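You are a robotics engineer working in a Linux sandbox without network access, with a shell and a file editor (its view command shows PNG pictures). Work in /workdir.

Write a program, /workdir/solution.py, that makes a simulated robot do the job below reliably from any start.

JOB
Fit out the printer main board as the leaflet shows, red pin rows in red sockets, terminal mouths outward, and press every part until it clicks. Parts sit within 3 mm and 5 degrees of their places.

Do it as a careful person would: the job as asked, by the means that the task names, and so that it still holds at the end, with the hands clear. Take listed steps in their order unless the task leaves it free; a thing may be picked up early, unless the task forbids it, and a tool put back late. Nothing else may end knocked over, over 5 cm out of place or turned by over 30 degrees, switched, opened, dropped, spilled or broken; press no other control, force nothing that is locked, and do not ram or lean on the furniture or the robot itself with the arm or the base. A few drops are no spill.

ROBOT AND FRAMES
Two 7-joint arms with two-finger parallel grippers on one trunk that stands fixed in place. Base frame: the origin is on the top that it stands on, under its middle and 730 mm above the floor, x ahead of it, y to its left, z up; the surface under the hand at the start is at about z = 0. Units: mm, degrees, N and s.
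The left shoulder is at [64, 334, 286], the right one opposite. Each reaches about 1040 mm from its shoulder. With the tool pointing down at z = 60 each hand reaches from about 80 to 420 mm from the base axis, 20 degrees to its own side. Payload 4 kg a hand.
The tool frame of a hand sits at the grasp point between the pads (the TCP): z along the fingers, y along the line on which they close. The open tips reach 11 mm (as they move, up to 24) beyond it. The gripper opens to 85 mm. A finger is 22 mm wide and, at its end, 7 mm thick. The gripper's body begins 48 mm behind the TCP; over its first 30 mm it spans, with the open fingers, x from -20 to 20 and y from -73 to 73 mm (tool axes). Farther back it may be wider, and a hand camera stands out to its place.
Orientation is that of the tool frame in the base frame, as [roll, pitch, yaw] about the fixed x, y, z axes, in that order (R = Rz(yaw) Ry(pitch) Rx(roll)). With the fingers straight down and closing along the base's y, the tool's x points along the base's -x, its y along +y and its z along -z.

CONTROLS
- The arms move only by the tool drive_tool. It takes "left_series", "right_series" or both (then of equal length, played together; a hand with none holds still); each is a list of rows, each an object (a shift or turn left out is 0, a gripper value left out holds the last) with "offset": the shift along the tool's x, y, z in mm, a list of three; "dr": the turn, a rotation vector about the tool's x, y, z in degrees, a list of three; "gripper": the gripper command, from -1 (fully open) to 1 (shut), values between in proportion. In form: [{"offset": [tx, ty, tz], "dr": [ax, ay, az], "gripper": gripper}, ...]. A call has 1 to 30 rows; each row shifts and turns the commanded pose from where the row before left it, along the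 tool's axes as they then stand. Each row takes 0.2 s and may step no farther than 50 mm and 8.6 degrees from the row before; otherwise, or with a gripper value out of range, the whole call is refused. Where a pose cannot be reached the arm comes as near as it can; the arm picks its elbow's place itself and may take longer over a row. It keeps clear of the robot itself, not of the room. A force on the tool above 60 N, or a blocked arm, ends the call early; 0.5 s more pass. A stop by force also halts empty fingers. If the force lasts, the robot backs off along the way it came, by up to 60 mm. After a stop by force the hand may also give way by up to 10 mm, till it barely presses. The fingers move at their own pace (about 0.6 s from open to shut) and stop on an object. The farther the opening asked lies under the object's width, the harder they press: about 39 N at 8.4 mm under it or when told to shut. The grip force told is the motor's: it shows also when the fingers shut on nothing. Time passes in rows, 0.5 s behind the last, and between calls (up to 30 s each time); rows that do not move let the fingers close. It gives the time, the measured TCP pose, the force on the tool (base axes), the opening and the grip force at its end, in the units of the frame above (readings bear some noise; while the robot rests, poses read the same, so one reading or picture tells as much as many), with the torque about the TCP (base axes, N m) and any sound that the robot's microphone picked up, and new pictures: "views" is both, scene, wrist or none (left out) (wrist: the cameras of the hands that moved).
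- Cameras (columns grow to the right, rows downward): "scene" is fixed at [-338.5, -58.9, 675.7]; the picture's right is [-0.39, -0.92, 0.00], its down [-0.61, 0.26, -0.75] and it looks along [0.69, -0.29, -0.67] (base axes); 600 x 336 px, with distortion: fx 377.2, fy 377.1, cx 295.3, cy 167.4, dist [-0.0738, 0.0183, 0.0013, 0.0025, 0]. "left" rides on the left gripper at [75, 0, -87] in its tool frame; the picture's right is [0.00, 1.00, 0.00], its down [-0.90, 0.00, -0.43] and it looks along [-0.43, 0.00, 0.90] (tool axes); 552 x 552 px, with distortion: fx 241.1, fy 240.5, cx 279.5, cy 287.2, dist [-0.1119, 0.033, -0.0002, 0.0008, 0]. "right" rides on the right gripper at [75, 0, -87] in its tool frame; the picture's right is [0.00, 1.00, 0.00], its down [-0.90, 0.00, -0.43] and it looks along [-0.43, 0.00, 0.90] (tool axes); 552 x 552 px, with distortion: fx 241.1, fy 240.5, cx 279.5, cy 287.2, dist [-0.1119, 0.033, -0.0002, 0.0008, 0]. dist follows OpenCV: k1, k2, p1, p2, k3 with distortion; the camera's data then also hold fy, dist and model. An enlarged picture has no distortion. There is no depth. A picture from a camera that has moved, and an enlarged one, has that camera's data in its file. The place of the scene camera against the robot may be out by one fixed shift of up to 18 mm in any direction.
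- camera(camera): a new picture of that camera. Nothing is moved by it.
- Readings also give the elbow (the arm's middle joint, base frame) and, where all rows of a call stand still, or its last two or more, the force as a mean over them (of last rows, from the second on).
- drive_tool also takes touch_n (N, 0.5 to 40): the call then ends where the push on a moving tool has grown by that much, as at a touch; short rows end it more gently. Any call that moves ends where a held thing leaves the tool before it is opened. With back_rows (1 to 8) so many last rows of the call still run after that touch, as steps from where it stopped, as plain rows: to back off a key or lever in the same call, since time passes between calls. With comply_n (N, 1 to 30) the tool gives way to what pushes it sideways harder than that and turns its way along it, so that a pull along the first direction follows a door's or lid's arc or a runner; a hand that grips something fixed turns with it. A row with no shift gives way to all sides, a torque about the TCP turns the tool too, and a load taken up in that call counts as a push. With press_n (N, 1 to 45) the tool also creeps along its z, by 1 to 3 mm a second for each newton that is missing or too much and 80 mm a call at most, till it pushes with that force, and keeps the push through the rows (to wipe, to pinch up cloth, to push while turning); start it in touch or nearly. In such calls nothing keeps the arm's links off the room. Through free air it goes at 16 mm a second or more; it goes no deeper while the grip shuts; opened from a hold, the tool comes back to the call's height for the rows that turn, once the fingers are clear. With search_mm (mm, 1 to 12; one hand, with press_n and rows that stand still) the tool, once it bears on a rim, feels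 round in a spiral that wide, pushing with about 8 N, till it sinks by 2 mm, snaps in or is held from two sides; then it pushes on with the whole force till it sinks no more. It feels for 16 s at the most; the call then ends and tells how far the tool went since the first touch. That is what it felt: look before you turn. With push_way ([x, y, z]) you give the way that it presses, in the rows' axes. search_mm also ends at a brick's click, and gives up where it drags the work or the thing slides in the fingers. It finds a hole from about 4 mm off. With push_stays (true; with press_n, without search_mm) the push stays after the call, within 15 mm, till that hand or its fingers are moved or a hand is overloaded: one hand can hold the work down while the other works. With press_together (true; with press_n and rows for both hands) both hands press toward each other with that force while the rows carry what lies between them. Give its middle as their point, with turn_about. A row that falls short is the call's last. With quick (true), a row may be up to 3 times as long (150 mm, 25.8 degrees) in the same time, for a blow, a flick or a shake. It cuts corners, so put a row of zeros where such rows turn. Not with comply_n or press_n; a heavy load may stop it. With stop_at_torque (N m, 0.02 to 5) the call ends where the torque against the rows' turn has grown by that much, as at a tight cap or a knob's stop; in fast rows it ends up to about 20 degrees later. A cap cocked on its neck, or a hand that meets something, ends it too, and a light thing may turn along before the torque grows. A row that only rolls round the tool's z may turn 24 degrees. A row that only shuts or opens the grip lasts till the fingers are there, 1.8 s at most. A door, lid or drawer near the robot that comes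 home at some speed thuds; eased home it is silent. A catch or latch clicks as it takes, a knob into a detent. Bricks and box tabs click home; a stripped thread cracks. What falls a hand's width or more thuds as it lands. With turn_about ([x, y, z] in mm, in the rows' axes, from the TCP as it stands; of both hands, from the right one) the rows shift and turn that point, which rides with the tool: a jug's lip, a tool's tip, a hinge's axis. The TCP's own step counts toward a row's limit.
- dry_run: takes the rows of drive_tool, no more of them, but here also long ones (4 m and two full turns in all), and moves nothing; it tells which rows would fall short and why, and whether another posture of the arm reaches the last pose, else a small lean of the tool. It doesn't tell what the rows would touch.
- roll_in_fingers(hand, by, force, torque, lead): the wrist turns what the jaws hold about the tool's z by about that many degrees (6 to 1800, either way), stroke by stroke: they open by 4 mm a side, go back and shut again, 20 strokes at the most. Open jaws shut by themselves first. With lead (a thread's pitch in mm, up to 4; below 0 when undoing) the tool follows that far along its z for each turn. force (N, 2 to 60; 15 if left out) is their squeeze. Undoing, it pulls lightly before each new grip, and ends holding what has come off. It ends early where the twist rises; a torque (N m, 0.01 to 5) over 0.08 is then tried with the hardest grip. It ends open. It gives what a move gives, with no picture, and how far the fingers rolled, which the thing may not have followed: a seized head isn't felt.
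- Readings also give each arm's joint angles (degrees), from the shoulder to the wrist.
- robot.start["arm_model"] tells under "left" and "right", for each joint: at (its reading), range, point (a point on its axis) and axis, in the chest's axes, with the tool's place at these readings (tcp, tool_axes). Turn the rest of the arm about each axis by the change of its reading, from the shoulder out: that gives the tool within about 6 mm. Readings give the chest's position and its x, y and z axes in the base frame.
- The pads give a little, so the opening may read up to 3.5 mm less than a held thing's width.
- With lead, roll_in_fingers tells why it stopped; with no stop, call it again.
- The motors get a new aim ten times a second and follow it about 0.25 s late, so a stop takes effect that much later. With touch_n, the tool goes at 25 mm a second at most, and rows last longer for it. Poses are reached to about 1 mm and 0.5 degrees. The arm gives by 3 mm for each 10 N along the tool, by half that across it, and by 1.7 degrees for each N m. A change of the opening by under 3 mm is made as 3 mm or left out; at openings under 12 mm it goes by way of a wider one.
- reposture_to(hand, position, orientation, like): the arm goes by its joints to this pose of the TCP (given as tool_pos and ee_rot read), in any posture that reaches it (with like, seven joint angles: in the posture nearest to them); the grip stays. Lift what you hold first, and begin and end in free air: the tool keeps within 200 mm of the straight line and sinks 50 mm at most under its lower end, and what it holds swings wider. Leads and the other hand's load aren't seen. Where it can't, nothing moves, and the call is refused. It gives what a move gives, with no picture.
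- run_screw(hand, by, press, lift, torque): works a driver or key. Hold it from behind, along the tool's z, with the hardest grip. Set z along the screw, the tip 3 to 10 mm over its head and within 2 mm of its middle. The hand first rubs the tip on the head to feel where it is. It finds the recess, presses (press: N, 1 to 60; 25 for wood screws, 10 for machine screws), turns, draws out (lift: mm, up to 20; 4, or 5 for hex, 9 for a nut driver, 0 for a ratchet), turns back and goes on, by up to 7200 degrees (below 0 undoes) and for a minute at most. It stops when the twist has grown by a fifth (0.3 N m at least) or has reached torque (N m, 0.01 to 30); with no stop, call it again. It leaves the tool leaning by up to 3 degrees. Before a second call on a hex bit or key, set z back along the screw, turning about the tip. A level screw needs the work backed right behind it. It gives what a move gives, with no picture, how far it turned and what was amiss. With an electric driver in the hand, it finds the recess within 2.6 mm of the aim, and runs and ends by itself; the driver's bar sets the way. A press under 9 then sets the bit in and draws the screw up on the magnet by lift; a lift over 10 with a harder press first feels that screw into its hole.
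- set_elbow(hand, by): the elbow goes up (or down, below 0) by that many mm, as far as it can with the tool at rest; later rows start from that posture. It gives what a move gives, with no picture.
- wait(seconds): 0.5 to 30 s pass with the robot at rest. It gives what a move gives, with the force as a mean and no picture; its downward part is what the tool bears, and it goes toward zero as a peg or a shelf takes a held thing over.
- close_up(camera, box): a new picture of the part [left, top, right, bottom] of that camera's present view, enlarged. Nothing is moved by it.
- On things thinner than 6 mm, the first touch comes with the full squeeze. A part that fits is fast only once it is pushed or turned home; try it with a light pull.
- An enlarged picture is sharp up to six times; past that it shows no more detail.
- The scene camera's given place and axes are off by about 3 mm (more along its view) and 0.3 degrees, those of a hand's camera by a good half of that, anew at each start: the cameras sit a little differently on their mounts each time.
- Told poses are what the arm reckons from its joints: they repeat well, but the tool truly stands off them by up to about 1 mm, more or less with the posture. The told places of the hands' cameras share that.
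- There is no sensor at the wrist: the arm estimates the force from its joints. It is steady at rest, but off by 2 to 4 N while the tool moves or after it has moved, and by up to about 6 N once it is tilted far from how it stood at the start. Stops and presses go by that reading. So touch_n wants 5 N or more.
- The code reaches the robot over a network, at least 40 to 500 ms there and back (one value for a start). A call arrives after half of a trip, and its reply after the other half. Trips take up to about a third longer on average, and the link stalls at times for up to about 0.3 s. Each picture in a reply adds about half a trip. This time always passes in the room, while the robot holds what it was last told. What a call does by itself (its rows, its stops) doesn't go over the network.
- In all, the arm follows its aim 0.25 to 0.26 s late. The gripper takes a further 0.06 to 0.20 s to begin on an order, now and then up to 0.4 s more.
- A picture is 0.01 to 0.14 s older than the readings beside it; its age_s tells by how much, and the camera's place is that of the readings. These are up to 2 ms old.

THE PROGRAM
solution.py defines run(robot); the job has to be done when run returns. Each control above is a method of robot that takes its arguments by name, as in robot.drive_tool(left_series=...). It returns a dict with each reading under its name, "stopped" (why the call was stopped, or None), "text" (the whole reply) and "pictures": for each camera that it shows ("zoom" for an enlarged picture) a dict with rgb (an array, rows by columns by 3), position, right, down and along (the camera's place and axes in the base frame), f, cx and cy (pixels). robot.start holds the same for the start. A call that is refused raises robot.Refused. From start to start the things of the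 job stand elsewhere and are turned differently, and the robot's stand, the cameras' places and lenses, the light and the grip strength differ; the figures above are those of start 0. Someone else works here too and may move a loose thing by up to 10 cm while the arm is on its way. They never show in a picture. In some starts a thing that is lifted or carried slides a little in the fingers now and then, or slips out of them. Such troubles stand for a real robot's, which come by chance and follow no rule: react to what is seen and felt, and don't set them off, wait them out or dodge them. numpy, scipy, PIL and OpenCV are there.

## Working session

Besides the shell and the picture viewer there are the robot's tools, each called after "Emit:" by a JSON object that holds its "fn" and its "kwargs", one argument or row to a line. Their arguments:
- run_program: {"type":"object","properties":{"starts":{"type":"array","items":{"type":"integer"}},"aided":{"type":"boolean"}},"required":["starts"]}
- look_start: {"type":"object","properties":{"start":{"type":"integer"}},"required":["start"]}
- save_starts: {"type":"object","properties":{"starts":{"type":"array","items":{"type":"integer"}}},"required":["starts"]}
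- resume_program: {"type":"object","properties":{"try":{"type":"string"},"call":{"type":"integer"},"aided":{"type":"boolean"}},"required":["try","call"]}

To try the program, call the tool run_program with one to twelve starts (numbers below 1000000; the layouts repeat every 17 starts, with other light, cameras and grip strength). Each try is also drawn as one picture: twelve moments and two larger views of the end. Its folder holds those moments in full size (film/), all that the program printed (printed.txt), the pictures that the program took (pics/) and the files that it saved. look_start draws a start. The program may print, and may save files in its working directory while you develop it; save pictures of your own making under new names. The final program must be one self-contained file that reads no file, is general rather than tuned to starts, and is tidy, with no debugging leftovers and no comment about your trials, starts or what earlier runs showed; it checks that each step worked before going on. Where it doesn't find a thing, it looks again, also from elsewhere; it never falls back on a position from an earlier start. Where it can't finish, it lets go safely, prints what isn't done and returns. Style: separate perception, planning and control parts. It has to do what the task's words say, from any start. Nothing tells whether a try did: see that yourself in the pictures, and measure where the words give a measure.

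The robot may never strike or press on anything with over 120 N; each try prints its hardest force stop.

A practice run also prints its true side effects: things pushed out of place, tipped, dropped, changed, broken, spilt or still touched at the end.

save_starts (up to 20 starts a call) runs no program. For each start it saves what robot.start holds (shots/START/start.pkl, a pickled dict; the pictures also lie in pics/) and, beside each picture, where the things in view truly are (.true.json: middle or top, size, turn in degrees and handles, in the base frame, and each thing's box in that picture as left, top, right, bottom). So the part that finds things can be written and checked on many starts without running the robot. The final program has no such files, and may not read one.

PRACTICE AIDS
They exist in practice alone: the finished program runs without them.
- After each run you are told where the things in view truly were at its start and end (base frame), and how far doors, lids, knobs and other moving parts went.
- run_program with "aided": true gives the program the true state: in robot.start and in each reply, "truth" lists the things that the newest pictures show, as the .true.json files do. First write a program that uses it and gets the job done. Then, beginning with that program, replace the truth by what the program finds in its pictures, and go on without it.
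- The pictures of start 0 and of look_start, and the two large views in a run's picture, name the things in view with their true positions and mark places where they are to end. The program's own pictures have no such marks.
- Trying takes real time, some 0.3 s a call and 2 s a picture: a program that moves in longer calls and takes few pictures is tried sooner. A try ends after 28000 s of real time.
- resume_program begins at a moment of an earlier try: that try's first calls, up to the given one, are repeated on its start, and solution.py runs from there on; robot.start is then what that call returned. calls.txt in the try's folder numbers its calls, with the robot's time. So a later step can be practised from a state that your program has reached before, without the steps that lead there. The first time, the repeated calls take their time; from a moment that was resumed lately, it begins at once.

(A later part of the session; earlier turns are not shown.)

```bash
cd /workdir && cat src/12_parts.py src/30_world.py src/50_grips.py
```

```text
# ======================================================================
# What is known beforehand: the kit and the leaflet's steps
# ======================================================================

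ANY_WAY = np.array([aligning(Z, way) @ turn(Z, spin) for way in spread_directions(130) for spin in range(0, 360, 18)])
UPRIGHT = np.array([turn(Z, spin) for spin in range(0, 360, 4)])


class Kind:
    """A kind of thing: how it looks, the room it takes, and the sides (their normals) it can lie on.

    Its origin is in the middle of its underside. Its body may be gripped, its pins may not. It looks much the
    same when turned about z by a multiple of the period; twins are the other poses that it can be mistaken in.
    Finger tips press it home on the middle of its top, unless it has other press points.
    """

    def __init__(self, name, shape, body, pins=(), marks=(), period=360, twins=(), rests=(Z,), ways=ANY_WAY, press_points=None):
        self.name, self.shape, self.marks = name, shape, marks
        self.body, self.solid = Boxes.spanning(body), Boxes.spanning(list(body) + list(pins))
        self.alike = [turn(Z, angle) for angle in range(0, 360, period)]
        self.twins, self.rests, self.ways = twins, rests, ways
        self.press_points = press_points or [shape.high * Z]


def span(length, width, z0, z1, x=0.0, y=0.0):
    return x - length / 2, x + length / 2, y - width / 2, y + width / 2, z0, z1


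def half_turn(axis, z=0.0):
    return shift(z=z) @ frame(turn(axis, 180)) @ shift(z=-z)


def pin_rows(apart):
    """The two rows of pins under a module, the red one toward -x."""
    pieces = []
    for colour, x in ((RED, -apart / 2), (BLACK, apart / 2)):
        pieces += [(colour, *span(2.4, 20.25, 6, 8.5, x)), (colour, *span(2.4, 20.25, 10.1, 10.2, x))]
        pieces += [(GOLD, *span(0.64, 0.64, 0, 11.45, x, (i - 3.5) * 2.54)) for i in range(8)]
    return pieces


def fuse(name, colour):
    pieces = [(colour, *span(18.4, 3.8, 6.6, 16.6)), (colour, *span(18.8, 5.2, 16.6, 18.9))]
    pieces += [(GREY, *span(5.35, 0.6, 0, 6.6, x)) for x in (-4.62, 4.62)]
    return Kind(name, Shape(pieces), [span(18.9, 4.2, 6.6, 16.6), span(19, 5.4, 16.6, 19)], [span(14.6, 0.7, 0, 6.6)],
                (colour,), 180, [half_turn(X, 12.75)], [turn(X, 86.6) @ Z, turn(X, -86.6) @ Z])


def terminal(name, colour, ways):
    """A terminal block, its mouths toward -y."""
    length, places = ways * 5.08 + 3.66, (np.arange(ways) - (ways - 1) / 2) * 5.08
    pieces = [(colour, *span(length, 12.65, 6.85, 20.5)), (colour, *span(length - 1.7, 9, 0, 6.85))]
    mouths = [(BLACK, *span(3.2, 0.2, 10.8, 15.5, x, -6.33)) for x in places]
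    screws = [(GREY, *span(3, 3, 20.5, 21, x)) for x in places]
    return Kind(name, Shape(pieces + mouths, screws), [span(length - 1.7, 9, 0, 7), span(length + 0.2, 13, 7, 21)], [],
                (colour,), 180, [half_turn(Z)], [Z, Y, -Y, X, -X, -Z])


def pocket_rim(outer, inner, z0, z1):
    """The four walls between an outer and an inner length and width."""
    (x, y), (dx, dy) = np.add(outer, inner) / 4, np.subtract(outer, inner) / 2
    return [wall for side in (-1, 1) for wall in (span(dx, outer[1], z0, z1, x=side * x), span(outer[0], dy, z0, z1, y=side * y))]


DRIVER = Kind("stepper driver",
              Shape(pin_rows(12.7) + [(WHITE, *span(15.1, 20.25, 8.5, 10.1)), (BLUE, *span(9.1, 12.95, 10.1, 22))]),
              [span(15.24, 20.32, 6, 10.1), span(9.1, 13, 10.1, 22)], [span(13.4, 18.5, 0, 11.5)],
              (BLUE, RED), rests=[Z, turn(Y, 104.4) @ Z, turn(Y, -104.4) @ Z, turn(X, 107.1) @ Z, turn(X, -107.1) @ Z, -Z])
RADIO = Kind("radio module",
             Shape(pin_rows(22.86) + [(NAVY, *span(25.7, 33.75, 8.5, 10.1)), (GREY, *span(13.9, 16.9, 10.1, 13.15, y=-0.5))]),
             [span(25.4, 20.32, 6, 8.5), span(25.7, 34, 8.5, 10.1), span(14, 18, 10.1, 13.2)], [span(23.5, 18.5, 0, 11.5)],
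             (NAVY,), rests=[Z, turn(Y, 82.6) @ Z, turn(Y, -82.6) @ Z, -Z])
RED_FUSE, YELLOW_FUSE = fuse("red fuse", RED), fuse("yellow fuse", YELLOW)
GREEN_TERMINAL, ORANGE_TERMINAL = terminal("green terminal", LIME, 4), terminal("orange terminal", ORANGE, 2)
BRIDGE = Kind("fan bridge",
              Shape([(ORANGE, *piece) for piece in [span(164, 47.9, 0, 4.8)] + pocket_rim((46.9, 46.9), (42, 42), 4.8, 9)],
                    [(GREY, *span(28, 28, -0.02, 4.82))], spacing=2),
              [span(164, 48, 0, 5)] + pocket_rim((47, 47), (41, 41), 5, 9), [], (ORANGE,), 180, ways=UPRIGHT,
              press_points=[(-55, 0, 5), (55, 0, 5)])
FAN = Kind("fan", Shape([(BLACK, *span(39.8, 39.8, 0, 13.7))], [(WHITE, *span(12, 12, 13, 13.75))], spacing=1.5),
           [span(40, 40, 0, 14)], [], (BLACK,), 90, [half_turn(X, 6.85)], [Z, X, -X, Y, -Y, -Z])

DRIVER_PLACES = [(x, 24) for x in (-48, -24, 0, 24, 48)]
RADIO_PLACE, FUSE_PLACES, GREEN_PLACE, ORANGE_PLACE = (-47, -26), [(-5, -19), (22, -19)], (8, -40), (52, -34)
POSTS = [(-75.5, 24), (75.5, 24)]


def main_board():
    sockets = [(colour, *span(4.1, 21.7, 10, 18.5, x + side * apart / 2, y))
               for (x, y), apart in [(place, 12.7) for place in DRIVER_PLACES] + [(RADIO_PLACE, 22.86)]
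               for colour, side in ((RED, -1), (BLACK, 1))]
    sockets += [(BLACK, *span(20.5, 6.8, 10, 18, *place)) for place in FUSE_PLACES]
    sockets += [(LIME, *span(26.2, 12.85, 10, 18, *GREEN_PLACE)), (ORANGE, *span(16.1, 12.85, 10, 18, *ORANGE_PLACE))]
    stripes = [(colour, *span(20.3, 2.8, 10, 10.1, x, y - 5.3)) for colour, (x, y) in zip((RED, YELLOW), FUSE_PLACES)]
    posts = [span(*size, *place) for place in POSTS for size in ((12, 12, 6, 43), (6.2, 6.2, 43, 53))]
    base, card, capacitors = span(164, 108, 0, 6), span(138, 98, 6, 10), span(104, 7, 10, 17.5, y=43)
    shape = Shape(sockets + stripes + [(GREEN, *card)], [(GREY, *piece) for piece in posts + [base]], 1.5, 1500)
    return Kind("main board", shape, [piece[1:] for piece in sockets] + posts + [base, card, capacitors],
                marks=(RED,), ways=UPRIGHT)


BOARD = main_board()
LEAFLET_SIZE, LEAFLET_LEAN = (420, 306), 30
WORK_BOARD_SIZE = (520, 220, 12)
WORK_BOARD_PIECES = [span(*WORK_BOARD_SIZE[:2], 0, 12)] + [span(10, 58, 12, 21.5, x, -70) for x in (-211, -121)]
WORK_BOARD = Kind("work board", Shape([(GREY, *piece) for piece in WORK_BOARD_PIECES], spacing=20), WORK_BOARD_PIECES)
STAND = Kind("fuse stand", Shape([(GREY, *wall) for wall in pocket_rim((21.6, 7.8), (16.4, 3.1), 0, 7)], [(GREY, *span(16.4, 3.1, 0, 5))]),
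             [span(21.6, 7.8, 0, 7)])
STAND_PLACES = [(129, 69.3, 12), (184, 69.3, 12)]       # on the work board


class Seat:
    """Where a kind of part goes on its carrier, how deep it sinks in, and the turns that are all the same.

    The tool may slant from the part's axis by so many degrees as it puts the part in. A part that meets the seat's
    mouth sinks in under a push of so many newtons.
    """

    def __init__(self, kind, carrier, place, depth, period=360, slant=30, entry=13):
        self.kind, self.carrier, self.depth, self.slant, self.entry = kind, carrier, depth, slant, entry
        self.poses = [frame(turn(Z, angle), place) for angle in range(0, 360, period)]


STEPS = ([Seat(DRIVER, BOARD, (*place, 12.5), 6) for place in DRIVER_PLACES]
         + [Seat(RADIO, BOARD, (*RADIO_PLACE, 12.5), 6, entry=46)]
         + [Seat(kind, BOARD, (*place, 11.4), 6.6, 180, 55, 29) for kind, place in zip((RED_FUSE, YELLOW_FUSE), FUSE_PLACES)]
         + [Seat(GREEN_TERMINAL, BOARD, (*GREEN_PLACE, 11.1), 6.9), Seat(ORANGE_TERMINAL, BOARD, (*ORANGE_PLACE, 11.1), 6.9),
            Seat(BRIDGE, BOARD, (0, 24, 43), 10, 180), Seat(FAN, BRIDGE, (0, 0, 5), 4, 90)])
KIT = [seat.kind for seat in STEPS]
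IN_STAND = {kind: Seat(kind, STAND, (0, 0, 0.4), 6.6, 180, 55) for kind in (RED_FUSE, YELLOW_FUSE)}
CUES = {NAVY: [DRIVER, RADIO], ORANGE: [BRIDGE, ORANGE_TERMINAL], YELLOW: [YELLOW_FUSE], LIME: [GREEN_TERMINAL],
        BLACK: [FAN], RED: [RED_FUSE, DRIVER, RADIO]}


# ======================================================================
# Perception: what is known of the bench
# ======================================================================

LOOSE_THINGS_TOP = 36.0


class Thing:
    """A thing of a known kind at a known pose."""

    def __init__(self, kind, pose):
        self.kind, self.pose = kind, pose
        self.seat = None            # the seat that it has been put into

    @property
    def middle(self):
        return apply(self.pose, self.kind.shape.middle)

    @property
    def solid(self):
        return self.kind.solid.at(self.pose)


class World:
    """The things found so far, and the room that is kept clear of for want of a closer look."""

    def __init__(self):
        self.room = cell_boxes() + Boxes.spanning([(-2000, 2000, -2000, 2000, -50, 0)])
        self.unexplored = Boxes.spanning([(-900, 900, -900, 900, 0, 100), (220, 900, -900, 900, 0, SURVEY_HEIGHT - 50)])
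        self.leaflet = Boxes()
        self.things = []

    def all(self, kind):
        return [thing for thing in self.things if thing.kind is kind]

    def the(self, kind):
        return next(iter(self.all(kind)), None)

    def loose(self, *kinds):
        """The parts that are still to be fitted, or those of some kinds."""
        return [thing for thing in self.things if thing.kind in (kinds or KIT) and not thing.seat]

    @contextlib.contextmanager
    def supposing(self, part, pose):
        """For planning ahead: as if a part lay elsewhere."""
        real, part.pose = part.pose, pose
        yield
        part.pose = real

    def stand_of(self, part):
        """The stand that a part stands in, if any."""
        return next((stand for stand in self.all(STAND) if distance_between(stand.pose, part.pose) < 4 and part.pose[2, 2] > 0.9), None)

    def standing_in(self, seat, highest):
        """A loose part that is at its place in a seat and no higher above it than given, with its pose on the carrier."""
        for part, place in itertools.product(self.loose(seat.kind), seat.poses):
            aside, height = misplacement(seat.kind, inverse(self.the(seat.carrier).pose @ place) @ part.pose)
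            if aside < 2.5 and -2.5 < height < highest:
                return part, place
        return None

    def note_home(self, seat, part, place):
        part.pose, part.seat = self.the(seat.carrier).pose @ place, seat

    def missing(self):
        return {kind for kind in KIT if len(self.all(kind)) < KIT.count(kind)}

    def put(self, thing, pose):
        """Note where a thing is; what is seated on it goes along."""
        for rider in self.things:
            if rider.seat and rider.seat.carrier is thing.kind:
                self.put(rider, pose @ inverse(thing.pose) @ rider.pose)
        thing.pose = pose
        if thing not in self.things:
            self.things.append(thing)

    def solids(self, *without):
        return sum((thing.solid for thing in self.things if thing not in without), Boxes())

    def lookalikes(self, colours):
        """The known things, but of the large ones, on which a part may have fallen, only the pieces of some colours."""
        large = [thing for thing in self.things if thing.kind in (BOARD, BRIDGE)]
        return sum((thing.kind.shape.boxes[np.isin(thing.kind.shape.colours, colours)].at(thing.pose) for thing in large),
                   self.solids(self.the(WORK_BOARD), *large))

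    def obstacles(self, *without):
        """All that is solid, with a margin for what is not known exactly."""
        return sum((thing.solid.grown((1.5, 1.5, 0) if thing.kind is WORK_BOARD else 0.8)
                    for thing in self.things if thing not in without), self.room + self.leaflet)

    def level_under(self, points):
        """The height of the bench, or of the work board on it, under each point."""
        local = apply(inverse(self.the(WORK_BOARD).pose), points)
        return WORK_BOARD_SIZE[2] * np.all(np.abs(local[..., :2]) < np.array(WORK_BOARD_SIZE[:2]) / 2, axis=-1)

    def fallen(self, kind, T):
        """The pose in which a part comes to lie that is let go of at the pose T."""
        flat = laid_flat(kind, T)
        corners = kind.shape.boxes.at(flat).corners()
        return moved(flat, (self.level_under(corners.mean(axis=0)) - corners[:, 2].min()) * Z)

    def settled(self, kind, T):
        """A seen pose, laid exactly on one of the kind's sides and on a level of the bench if it nearly is."""
        flat = laid_flat(kind, T)
        if np.radians(angle_between(flat, T)) * kind.shape.radius > 1.6:
            return T
        lowest = kind.shape.boxes.at(flat).corners()[:, 2].min()
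        level = min((0, WORK_BOARD_SIZE[2]), key=lambda z: abs(z - lowest))
        return moved(flat, (level - lowest) * Z) if abs(level - lowest) < 3 else flat


def misplacement(kind, T):
    """For a part at the pose T in its seat's frame: how far its lower corners are beside their places, and its height."""
    corners = np.array(list(itertools.product((-1, 1), (-1, 1), [0]))) * kind.shape.high
    return np.linalg.norm((apply(T, corners) - corners)[:, :2], axis=1).max(), T[2, 3]


def laid_flat(kind, T):
    """A pose, tipped about the thing's middle onto the nearest of its sides."""
    middle = apply(T, kind.shape.middle)
    up = max((T[:3, :3] @ rest for rest in kind.rests), key=lambda way: way[2])
    return shift(*middle) @ frame(aligning(up, Z)) @ shift(*-middle) @ T


# ======================================================================
# Planning: grips
# ======================================================================

SIDE_GAP = 3.0          # between each pad and the part, on the way in and out
TIPS = (0, 6, 12)       # degrees by which a part may be left to drop onto its side


class Grip:
    """A part's pose in the tool frame, with the opening in the grip and on the way in."""

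    def __init__(self, hold, width, opening, square):
        self.hold, self.tool, self.width, self.opening = hold, inverse(hold), width, opening
        self.square = square        # whether the pads lie flat on two of the part's sides

    def hand(self, picking):
        """The room that the hand takes as it closes on the part, or as it lets go of it."""
        return hand_boxes(self.width, self.opening if picking else self.width + 2 * SIDE_GAP)

    def squeezed(self, hold, middle):
        """The pose in the tool frame that a part takes as the pads close on it: square with them, and midway between."""
        R = aligning(hold[:3, :3] @ self.hold[1, :3], Y) @ hold[:3, :3]
        return frame(R, np.where(Y, apply(self.hold, middle), apply(hold, middle)) - R @ middle)


class Grips:
    """Many ways in which the pads can take a kind of part.

    Each has a cost that grows as the pads hold less surely, the tool's slant from the part's axis, and a family of
    grips that differ from it only by a shift.
    """

    def __init__(self, kind, rows, square):
        rows = [(frame(turn(Z, roll)) @ holds, *rest) for holds, *rest in rows for roll in (0, 180)]
        self.holds, self.widths, self.openings, self.costs, self.slants = map(np.concatenate, zip(*rows))
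        self.families = np.repeat(np.arange(len(rows)), [len(row[0]) for row in rows])
        self.kind, self.square, self.tools, self.every = kind, square, np.linalg.inv(self.holds), np.arange(len(self.holds))

    def __getitem__(self, i):
        return Grip(self.holds[i], self.widths[i], self.openings[i], self.square)

    def by_width(self, which):
        """Masks that split some grips into groups of one width, each with one of its grips."""
        sizes = self.widths[which] + 1j * self.openings[which]
        return [(sizes == size, self[which[i]]) for size, i in zip(*np.unique(sizes, return_index=True))]

    def heights(self, which, ups):
        """For some grips and upward ways in the part's frame, how far above the part's origin each box of the hand is."""
        result = np.zeros((len(which), len(hand_boxes(0))))
        for some, grip in self.by_width(which):
            holds, boxes = self.holds[which[some]], grip.hand(False)
            up = (holds[:, :3, :3] @ np.broadcast_to(ups, (len(which), 3))[some, :, None])[..., 0]
            result[some] = up @ boxes.middle.T - np.abs(up) @ boxes.half.T - np.sum(up * holds[:, :3, 3], axis=1)[:, None]
        return result

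    def on_sides(self):
        """For each side that the part may lie on in the open: each grip's cost of taking it, and of setting it down.

        It may be set down a little tipped, which spares the hand some lean; its upward way then comes third.
        """
        corners, ahead, result = self.kind.solid.corners(), self.tools[:, :3, 2], []
        for rest in self.kind.rests:
            away = unit(ahead - np.outer(ahead @ rest, rest))
            ups, costs = np.array([unit(rest - np.tan(np.radians(tip)) * away) for tip in TIPS]), []
            for tip, up in zip(TIPS, ups):
                room = self.heights(self.every, up) - (up @ corners.T).min(axis=1)[:, None]
                room[:, :2] -= 1
                costs.append(crowding_cost(np.minimum(room, 6)) + lean_cost(-np.sum(ahead * up, axis=1)) + (tip / 10) ** 2)
            result.append((costs[0], np.min(costs, axis=0), ups[np.argmin(costs, axis=0), self.every]))
        return result

    def crowding(self, which, pose, obstacles, picking, way=Z):
        """For some grips on the part at a pose, a cost for the hand's nearness to things on its way in or out."""
        costs = np.zeros(len(which))
        near = obstacles[obstacles.distances(pose[:3, 3])[0] < 330]
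        for group, grip in self.by_width(which):
            boxes = grip.hand(picking)
            for height in (0, 12, 30):
                some = np.nonzero(group & np.isfinite(costs))[0]
                room = boxes.at(moved(pose, height * way) @ self.tools[which[some]]).clearances(near, 6)
                costs[some] = np.maximum(costs[some], crowding_cost(room.reshape(len(some), len(boxes))))
        return costs

    def best_of_families(self, which, costs, count):
        """The places in a selection of grips of the few cheapest ones in each family, the cheapest first."""
        order = np.lexsort((costs, self.families[which]))
        families = self.families[which[order]]
        order = order[(np.arange(len(order)) - np.searchsorted(families, families) < count) & np.isfinite(costs[order])]
        return order[np.argsort(costs[order])]


def lean_cost(uprightness):
    """A cost for the tool's lean, from its cosine."""
    return (np.degrees(np.arccos(np.clip(uprightness, -1, 1))) / 58) ** 6


def crowding_cost(room):
    """From the room that each box of a hand has (pads first), a cost, which is endless if they would touch."""
    pads, rest = room[:, :2].min(axis=1), room[:, 2:].min(axis=1)
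    return np.where((pads > 0.3) & (rest > 1.5), 0.8 / np.maximum(pads + 0.5, 0.1) + 2.5 / np.maximum(rest, 0.1), np.inf)


def from_side(kind, closing, angle):
    """The grips that close along one of the part's axes and come from one direction."""
    across, corners, cell = np.cross(closing, Z), kind.solid.corners(), max(0.5, kind.shape.radius / 80)
    a, z = np.meshgrid(*(np.arange((corners @ way).min() + cell / 2, (corners @ way).max(), cell) for way in (across, Z)))
    cells = a.reshape(-1, 1) * across + z.reshape(-1, 1) * Z
    thickness, firm = (np.max((boxes.distances(cells) == 0) * 2 * (boxes.half @ closing), axis=1)
                       for boxes in (kind.solid, kind.body))
    ahead = turn(closing, angle) @ -Z
    side = np.cross(closing, ahead)
    s, t = cells @ side, cells @ ahead
    first, last = t[thickness > 0].min(), t[thickness > 0].max()
    middles, tips = np.arange(-26, 27, 2.0), np.arange(first + 2, min(last + 2, first + 26), 1.0)

    def under_pad(weights, margin):
        return (weights * (np.abs(s - middles[:, None]) < PAD_HALF_WIDTH + margin)) @ (t[:, None] < tips + margin)

    width, patch, deep, lever = np.zeros((4, len(middles), len(tips)))
    for level in np.unique(thickness[thickness > 0]):
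        met, face = under_pad(1.0 * (thickness == level), 1.7) > 0, 1.0 * (firm > level - 0.5)
        count = under_pad(face, -1)
        width[met], patch[met], deep[met] = level, count[met] * cell ** 2, under_pad(face, -3)[met] * cell ** 2
        lever[met] = (under_pad(face * (cells @ across), -1) / np.maximum(count, 1))[met]
    i, j = np.nonzero((patch > 5) & (width < FULL_OPENING - 10))
    holds = np.tile(frame(np.stack([side, closing, ahead])), (len(i), 1, 1))
    holds[:, 0, 3], holds[:, 2, 3] = -middles[i], tip_reach(width[i, j]) - tips[j]
    centring = (middles[i] - kind.shape.middle @ side) / PAD_HALF_WIDTH
    costs = 45 / (patch + deep)[i, j] + (lever[i, j] / 5) ** 2 + 0.5 * centring ** 2
    return holds, width[i, j], np.full(len(i), thickness.max() + 2 * SIDE_GAP), costs, np.full(len(i), abs(angle))


@functools.cache
def grips_of(kind):
    """The grips that lie flat on two sides of a kind of part."""
    return Grips(kind, [from_side(kind, closing, angle) for closing in (X, Y) for angle in np.arange(-172.5, 181, 7.5)], True)


def rough_grips(part):
    """Grips from all around on a part as it lies, also over its edges, which do to get it out of a corner."""
    kind, up, rows = part.kind, part.pose[2, :3], []
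    level = kind.shape.boxes.at(part.pose).corners()[:, 2].min()
    points, flat = kind.shape.skin[0], min(np.eye(3), key=lambda axis: abs(axis @ up))
    start = np.degrees(np.arctan2(*(part.pose[:3, :3] @ flat)[1::-1]))
    for yaw, tilt, lean in itertools.product(range(0, 180, 15), (0, -12, 12, -24, 24), range(-60, 61, 12)):
        R = turn(Z, start + yaw) @ turn(X, 180 + tilt) @ turn(Y, lean)
        p = (apply(part.pose, points) - part.middle) @ R
        spread = np.abs(p[:, 1]).max() + SIDE_GAP + PAD_THICKNESS
        deepest = (part.middle[2] - level - 1 - spread * abs(R[2, 1]) - PAD_HALF_WIDTH * abs(R[2, 0])) / -R[2, 2]
        found = []
        for aside, less, gap in itertools.product((0, -6, 6), (0, 4), (SIDE_GAP, SIDE_GAP / 2)):
            tip = min(deepest + aside * R[2, 0] / -R[2, 2], p[:, 2].max(), p[:, 2].min() + 24) - less
            under = p[(np.abs(p[:, 0] - aside) < PAD_HALF_WIDTH - 1) & (p[:, 2] < tip - 0.7)]
            if len(under) < len(p) / 3:
                continue
            low, high = under[:, 1].min(), under[:, 1].max()
            ends = under[under[:, 1] > high - 0.8], under[under[:, 1] < low + 0.8]
            if min((end @ R[2]).max() for end in ends) + part.middle[2] < level + 2.8:
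                continue        # a pad would ride up over so low an edge
            skew, middle = np.degrees(np.arccos(unit(ends[0].mean(axis=0) - ends[1].mean(axis=0))[1])), (low + high) / 2
            width = 2 * np.ceil(np.abs(p[:, 1] - middle).max())
            tool = frame(R, part.middle + R @ (aside, middle, tip - tip_reach(width)))
            cost = (skew / 18) ** 2 + len(p) / len(under) + (tilt / 15) ** 2 + 3 / gap + (min(yaw % 90, -yaw % 90) / 25) ** 2
            if skew < 35 and width + 2 * gap < FULL_OPENING:
                found.append((inverse(tool) @ part.pose, width, width + 2 * gap, cost, 90))
        if found:
            rows.append([np.array(column) for column in zip(*found)])
    return Grips(kind, rows, False) if rows else None


@functools.cache
def seat_grips(seat, pose_index):
    """The grips whose pads stay clear of the bare carrier when a part is in a seat, and their costs."""
    grips, pose = grips_of(seat.kind), seat.poses[pose_index]
    which = np.nonzero(grips.slants <= seat.slant)[0]
    solid = seat.carrier.solid.grown(0.8) + Boxes.spanning([(-200, 200, -200, 200, -20, 0)])
    room = np.full((len(which), 3), 6.0)
    for some, grip in grips.by_width(which):
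        room[some, :2] = grip.hand(False)[:2].at(pose @ grips.tools[which[some]]).clearances(solid, 6).reshape(-1, 2)
    costs = crowding_cost(room) + (grips.slants[which] / 16) ** 2 + 0.5 * (grips.slants[which] > 0)
    return which[np.isfinite(costs)], costs[np.isfinite(costs)]
```

```bash
cd /workdir && cat src/80_handler.py src/90_job.py
```

```text
# ======================================================================
# Control: handling one part
# ======================================================================

PUSH_IN_GRIP, PUSH_WITH_TIPS = 46.0, 50.0
NUDGES = ((0, 0), (0, 0), (-0.9, 0), (0.9, 0), (0, -0.9), (0, 0.9))     # across the seat, for one try after another
# how far things are commonly off: in mm along three axes, and by how many degrees they are tipped and turned
ON_BENCH, IN_FINGERS = (2, 2, 0.6, 1, 4), (0.6, 1.2, 0.5, 1, 1)
IN_SEAT, IN_STAND_SLOT, FIXED = (0.3, 0.3, 5, 2, 1), (1, 1, 0.2, 1, 1), (3, 3, 0.2, 0.05, 1)


class Handler:
    """Carries out transfers, and checks each of their steps."""

    def __init__(self, crew):
        self.crew, self.world, self.link = crew, crew.world, crew.link

    def carry_out(self, transfer, regrip):
        """Carry out a transfer. If asked, a part that has slid in the fingers is left to be taken anew."""
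        arm, passed = transfer.arm, [transfer.pick.posture]
        self.come_to(transfer)
        if isinstance(transfer, Drag):
            return self.drag(transfer)
        try:
            self.take(transfer)
            for q in transfer.way:
                arm.swing(q)
                passed.append(q)
            if transfer.seat:
                self.insert(transfer, regrip)
            else:
                self.set_down(transfer)
        except Setback as setback:
            arm.withdraw()
            if arm.held:
                self.put_back(transfer, passed)
            raise Setback(str(setback), *setback.astray, transfer.part)

    def sight(self, thing, T, view, axes, sway, steps=None):
        others = self.world.solids(thing, self.world.the(WORK_BOARD))
        others = others[others.distances(apply(T, thing.kind.shape.middle))[0] < thing.kind.shape.radius + 60]
        return track(thing.kind, T, view, axes, sway, others, steps)

    def confirm(self, thing, view):
        """Refresh the pose of a thing that lies still."""
        sway, steps = ON_BENCH, None
        if thing.kind is STAND or self.world.stand_of(thing):
            sway, steps = FIXED if thing.kind is STAND else IN_STAND_SLOT, list(itertools.product((-2.5, 0, 2.5), (-2.5, 0, 2.5), [0]))
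        seen = self.sight(thing, thing.pose, view, np.eye(3), sway, steps)
        if not seen.as_expected:
            raise Setback(f"the {thing.kind.name} is not where it was", thing)
        self.world.put(thing, seen.pose)

    def look_at(self, arm, thing):
        self.confirm(thing, self.crew.picture(arm, thing.middle, thing.kind.shape.radius + 14))

    def measure_hold(self, arm, view):
        """Refresh the pose in which the fingers hold their part; tells whether it has slid."""
        seen = self.sight(arm.held, view.tool @ arm.grasp, view, view.tool[:3, [2, 0, 1]], IN_FINGERS)
        if not (arm.has_hold and seen.as_expected):
            raise Setback(f"the {arm.held.kind.name} is not in the fingers as it should be")
        arm.hold, arm.held.pose = inverse(view.tool) @ seen.pose, seen.pose
        step = step_between(arm.grasp, arm.hold, arm.held.kind.shape.middle)
        slid = np.linalg.norm(step[:3]) > 1.8 or angle_between(arm.grasp, arm.hold) > 5
        if slid:
            arm.grasp = arm.hold
        return slid

    def check_room(self, transfer, tool):
        """Hand and arm have to fit in at the put also if the part has slid in the fingers."""
        arm = transfer.arm
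        q, obstacles = arm.reach.follow(arm.posture, tool), self.crew.obstacles(arm, transfer.part)
        if (q is None or arm.reach.slack(q[None], obstacles)[0] < -TRAVEL_MARGIN
                or transfer.grip.hand(False).at(tool).clearances(obstacles).min() < -1.2):
            raise Setback(f"there is no room to put the {transfer.part.kind.name} as it is held")

    def come_to(self, transfer):
        """Bring the hand above the part, opened just enough, and see that the part is still there."""
        arm, opening = transfer.arm, transfer.grip.opening
        if arm.opening > opening + 3:
            arm.set_opening(opening)
        self.crew.travel(arm, transfer.pick.posture)
        if abs(arm.opening - opening) > 1:
            arm.set_opening(opening)
        self.look_at(arm, transfer.part)

    def take(self, transfer):
        arm, part, grip = transfer.arm, transfer.part, transfer.grip
        tool = part.pose @ grip.tool
        arm.approach(transfer.pick, tool)
        if distance_between(arm.pose, tool) > 3:
            raise Setback(f"something is in the way to the {part.kind.name}")
        arm.set_opening(0)
        if not arm.has_hold or arm.opening > grip.width + 2.5 or grip.square and arm.opening < grip.width - 4.5:
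            arm.set_opening(grip.opening)
            raise Setback(f"the fingers did not close on the {part.kind.name}")
        arm.held, arm.grasp = part, grip.squeezed(inverse(arm.pose) @ part.pose, part.kind.shape.middle)
        arm.hold = arm.grasp
        if not arm.withdraw():
            raise Setback(f"the {part.kind.name} did not come up with the fingers")

    def let_go(self, arm):
        """Open the fingers, wide of all of the part if there is room for that, and take them up."""
        part, arm.held = arm.held, None
        part.pose = arm.pose @ arm.hold
        narrow = arm.opening + 2 * SIDE_GAP + 1
        wide = max(2 * np.abs(part.kind.solid.at(arm.hold).corners()[:, 1]).max() + 2 * SIDE_GAP, narrow)
        roomy = wide < narrow + 10 and finger_boxes(narrow, wide).at(arm.pose).clearances(self.world.obstacles(part)).min() > 0.5
        arm.set_opening(wide if roomy else narrow)
        arm.withdraw()

    def lower(self, arm, stop, tool):
        """Bring the held part down toward a tool pose until it bears on something, and leave it there."""
        if arm.approach(stop, tool, 6):
            arm.slide(moved(arm.aim, -14 * Z), 1, touch_n=TOUCH)
        self.let_go(arm)

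    def put_back(self, transfer, passed):
        """After a setback, take the part back the way it came, unless the fingers have lost it."""
        arm = transfer.arm
        arm.set_opening(0)
        if arm.has_hold:
            with contextlib.suppress(Setback):
                for q in reversed(passed):
                    if np.abs(q - arm.posture).max() > np.radians(3):
                        arm.swing(q)
                self.lower(arm, transfer.pick, transfer.pick.tool)
        if arm.held:
            self.leave(arm)

    def leave(self, arm):
        """Leave whatever the fingers hold on what lies below them."""
        arm.set_opening(0)
        if arm.has_hold:
            depth = arm.body().at(arm.aim).corners()[:, 2].min()
            arm.stop = Stop(moved(arm.aim, -depth * Z), Z, depth, arm.posture, 0)
            arm.slide(moved(arm.aim, -(depth + 8) * Z), 3, touch_n=TOUCH)
        self.let_go(arm)

    def set_down(self, transfer):
        arm, part, tool = transfer.arm, transfer.part, transfer.put.tool
        if transfer.grip.square:
            part.pose = arm.pose @ arm.hold
            if self.measure_hold(arm, self.crew.picture(arm, part.middle, part.kind.shape.radius + 12)):
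                tool = transfer.goal @ inverse(arm.hold)
                self.check_room(transfer, tool)
        self.lower(arm, transfer.put, tool)
        part.pose = self.world.fallen(part.kind, part.pose)
        self.look_at(arm, part)

    def drag(self, transfer):
        """Draw a part along under the finger tips, and see that it has come along."""
        arm, part, before = transfer.arm, transfer.part, transfer.part.pose
        tool = part.pose @ transfer.grip.tool
        if arm.approach(transfer.pick, tool, 6) and arm.slide(moved(tool, -6 * Z), 1, touch_n=TOUCH):
            level = moved(transfer.put.tool, (arm.aim - transfer.put.tool)[2, 3] * Z)
            arm.slide(level, 2.5, press_n=TOUCH + 1, push_way=(-level[2, :3]).tolist())
            part.pose = transfer.goal
        arm.withdraw()
        self.look_at(arm, part)
        if distance_between(before, part.pose) < 2 and angle_between(before, part.pose) < 8:
            raise Setback(f"the {part.kind.name} did not come along with the finger tips")

    def picture_at_seat(self, arm, place, part, carrier):
        return self.crew.picture(arm, place, max(part.kind.shape.radius + 20, min(carrier.kind.shape.radius, 55)))

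    def line_up(self, transfer, place, regrip):
        """See the held part and its carrier in one picture; gives the tool pose that has the part at a place on it."""
        arm, part, carrier = transfer.arm, transfer.part, transfer.carrier
        part.pose = arm.pose @ arm.hold
        view = self.picture_at_seat(arm, (part.middle + apply(carrier.pose, place[:3, 3])) / 2, part, carrier)
        if self.measure_hold(arm, view) and regrip:
            raise Setback(f"the {part.kind.name} has slid in the fingers")
        self.confirm(carrier, view)
        tool = carrier.pose @ place @ inverse(arm.hold)
        self.check_room(transfer, tool)
        return tool

    def enter(self, transfer, place, regrip):
        """Bring the held part down into its seat, and push it home if the grip can do that.

        A part that has gone in some way is never pulled back, since it would lift its carrier.
        """
        arm, seat, way, snaps = transfer.arm, transfer.seat, transfer.put.way, self.link.snaps

        def height():
            return (inverse(transfer.carrier.pose @ place) @ arm.pose @ arm.hold)[2, 3]

        def is_in():
            return self.link.snaps > snaps or height() < max(0.62 * seat.depth, min(touched, seat.depth) - 1.5)

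        for tries, nudge in enumerate(NUDGES):
            tool = self.line_up(transfer, place @ shift(*nudge), regrip)
            if arm.approach(transfer.put, tool, seat.depth + 12):
                arm.slide(moved(tool, -7 * way), 1, touch_n=TOUCH)
            touched = height()
            if not is_in() and touched < seat.depth + 2.5:
                arm.push(-way, min(seat.entry + 3 * tries, PUSH_IN_GRIP), 3)
            if seat in STEPS and self.link.snaps == snaps and is_in() and arm.has_hold:
                arm.push(-way, PUSH_IN_GRIP, height() + 2.5)
            if not arm.has_hold:
                raise Setback(f"the {seat.kind.name} has slipped out of the fingers")
            if is_in():
                return
            arm.withdraw()
        raise Setback(f"the {seat.kind.name} does not go into its seat")

    def insert(self, transfer, regrip):
        """Put the held part into its seat or a stand, and see that it is all the way in."""
        arm, part, carrier = transfer.arm, transfer.part, transfer.carrier
        place, snaps = inverse(carrier.pose) @ transfer.goal, self.link.snaps
        self.enter(transfer, place, regrip)
        self.let_go(arm)
        if transfer.seat in STEPS:
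            self.drive_home(transfer.seat, part, place, snaps, arm)
        elif self.inspect(arm, part, carrier, place) < 3:
            part.pose = carrier.pose @ place
        else:
            raise Setback(f"the {part.kind.name} is not down in its stand")

    def drive_home(self, seat, part, place, snaps, arm=None):
        """See that a part which stands in its seat has snapped home, or else press it with the finger tips.

        An arm that has just let go of it can see it from where it is.
        """
        carrier, points = self.world.the(seat.carrier), part.kind.press_points * 2
        arm = arm or self.press(part, points[0], seat.depth)
        for point in (*points, None):
            height = self.inspect(arm, part, carrier, place)
            if abs(height) < (3 if self.link.snaps > snaps else 1 if point is None else 0):
                return self.world.note_home(seat, part, place)
            if point is None or not -3 < height < seat.depth + 2:
                raise Setback(f"the {part.kind.name} is not home in its seat", part)
            arm = self.press(part, point, height)

    def inspect(self, arm, part, carrier, place):
        """How far above home a part is that stands free in its seat."""
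        view = self.picture_at_seat(arm, apply(carrier.pose @ place, part.kind.shape.middle), part, carrier)
        self.confirm(carrier, view)
        home = carrier.pose @ place
        seen = self.sight(part, home, view, home[:3, :3], IN_SEAT, [height * Z for height in (0, 2.5, 5)])
        if not seen.as_expected:
            raise Setback(f"the {part.kind.name} did not stay in its seat", part)
        part.pose = seen.pose
        return (inverse(home) @ part.pose)[2, 3]

    def press(self, part, point, height):
        """Press a part home with the tips of the shut fingers; gives the arm that did."""
        found = Planner(self.crew, None).press_stop(part, point)
        if not found:
            raise Setback(f"there is no room to press the {part.kind.name}")
        arm, stop = found
        self.crew.travel(arm, stop.posture)
        arm.set_opening(0)
        if arm.approach(stop, stop.tool, 6):
            arm.slide(moved(stop.tool, -8 * stop.way), 1, touch_n=TOUCH)
            arm.push(-stop.way, PUSH_WITH_TIPS, height + 3)
        arm.withdraw()
        arm.set_opening(40)
        return arm


# ======================================================================
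# Control: the job
# ======================================================================

MOST_TRANSFERS, MOST_SETBACKS = 16, 8       # for one seat


class Fitter:
    """Goes through the leaflet's steps, and makes up for setbacks."""

    def __init__(self, robot):
        self.world = World()
        self.crew = Crew(robot, self.world)
        self.scout, self.handler = Scout(self.crew), Handler(self.crew)

    def is_filled(self, seat):
        return any(thing.seat is seat for thing in self.world.things)

    def fill(self, seat):
        """Bring a part into a seat, by as many transfers as that takes."""
        failures, setbacks, presses, snaps = [], 0, 0, self.crew.link.snaps
        for _ in range(MOST_TRANSFERS):
            transfer = None
            try:
                self.scout.provide(seat.kind)
                home, begun = (self.world.standing_in(seat, highest) for highest in (2.5, seat.depth))
                if home and self.crew.link.snaps > snaps:
                    self.world.note_home(seat, *home)
                elif begun and presses < 2:
                    presses += 1
                    self.handler.drive_home(seat, *begun, snaps)
                else:
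                    transfer = Planner(self.crew, seat, failures).next_transfer()
                    if not transfer:
                        raise Setback(f"there is no way to take the {seat.kind.name}", *self.world.loose(seat.kind))
                    self.handler.carry_out(transfer, regrip=setbacks < 3)
            except Setback as setback:
                print(f"Setback: {setback}.")
                self.scout.note_astray(setback.astray)
                failures, setbacks = failures + [transfer] * bool(transfer), setbacks + 1
            if self.is_filled(seat) or setbacks == MOST_SETBACKS:
                return

    def survey(self):
        for arm in self.crew.arms.values():
            self.crew.rise(arm)
        for aside in ((0, 0), (-20, 20), (-30, -10)):
            try:
                self.scout.begin(aside)
                return True
            except Setback as setback:
                print(f"Setback: {setback}.")
        return False

    def fit_out(self):
        """Fill the seats in the leaflet's order, as far as that can be done."""
        for seat in STEPS if self.survey() else ():
            self.fill(seat)
            if not self.is_filled(seat):
                return

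    def finish(self):
        """Let go of anything that is still held, take the hands away and say what isn't done."""
        for arm in self.crew.arms.values():
            if arm.held:
                self.handler.leave(arm)
            with contextlib.suppress(Setback):
                self.crew.park(arm)
        left_out = [seat.kind.name for seat in STEPS if not self.is_filled(seat)]
        print(f"Not fitted: {', '.join(left_out)}." if left_out else "All parts are fitted.")


def run(robot):
    fitter = Fitter(robot)
    try:
        fitter.fit_out()
    finally:
        fitter.finish()
```

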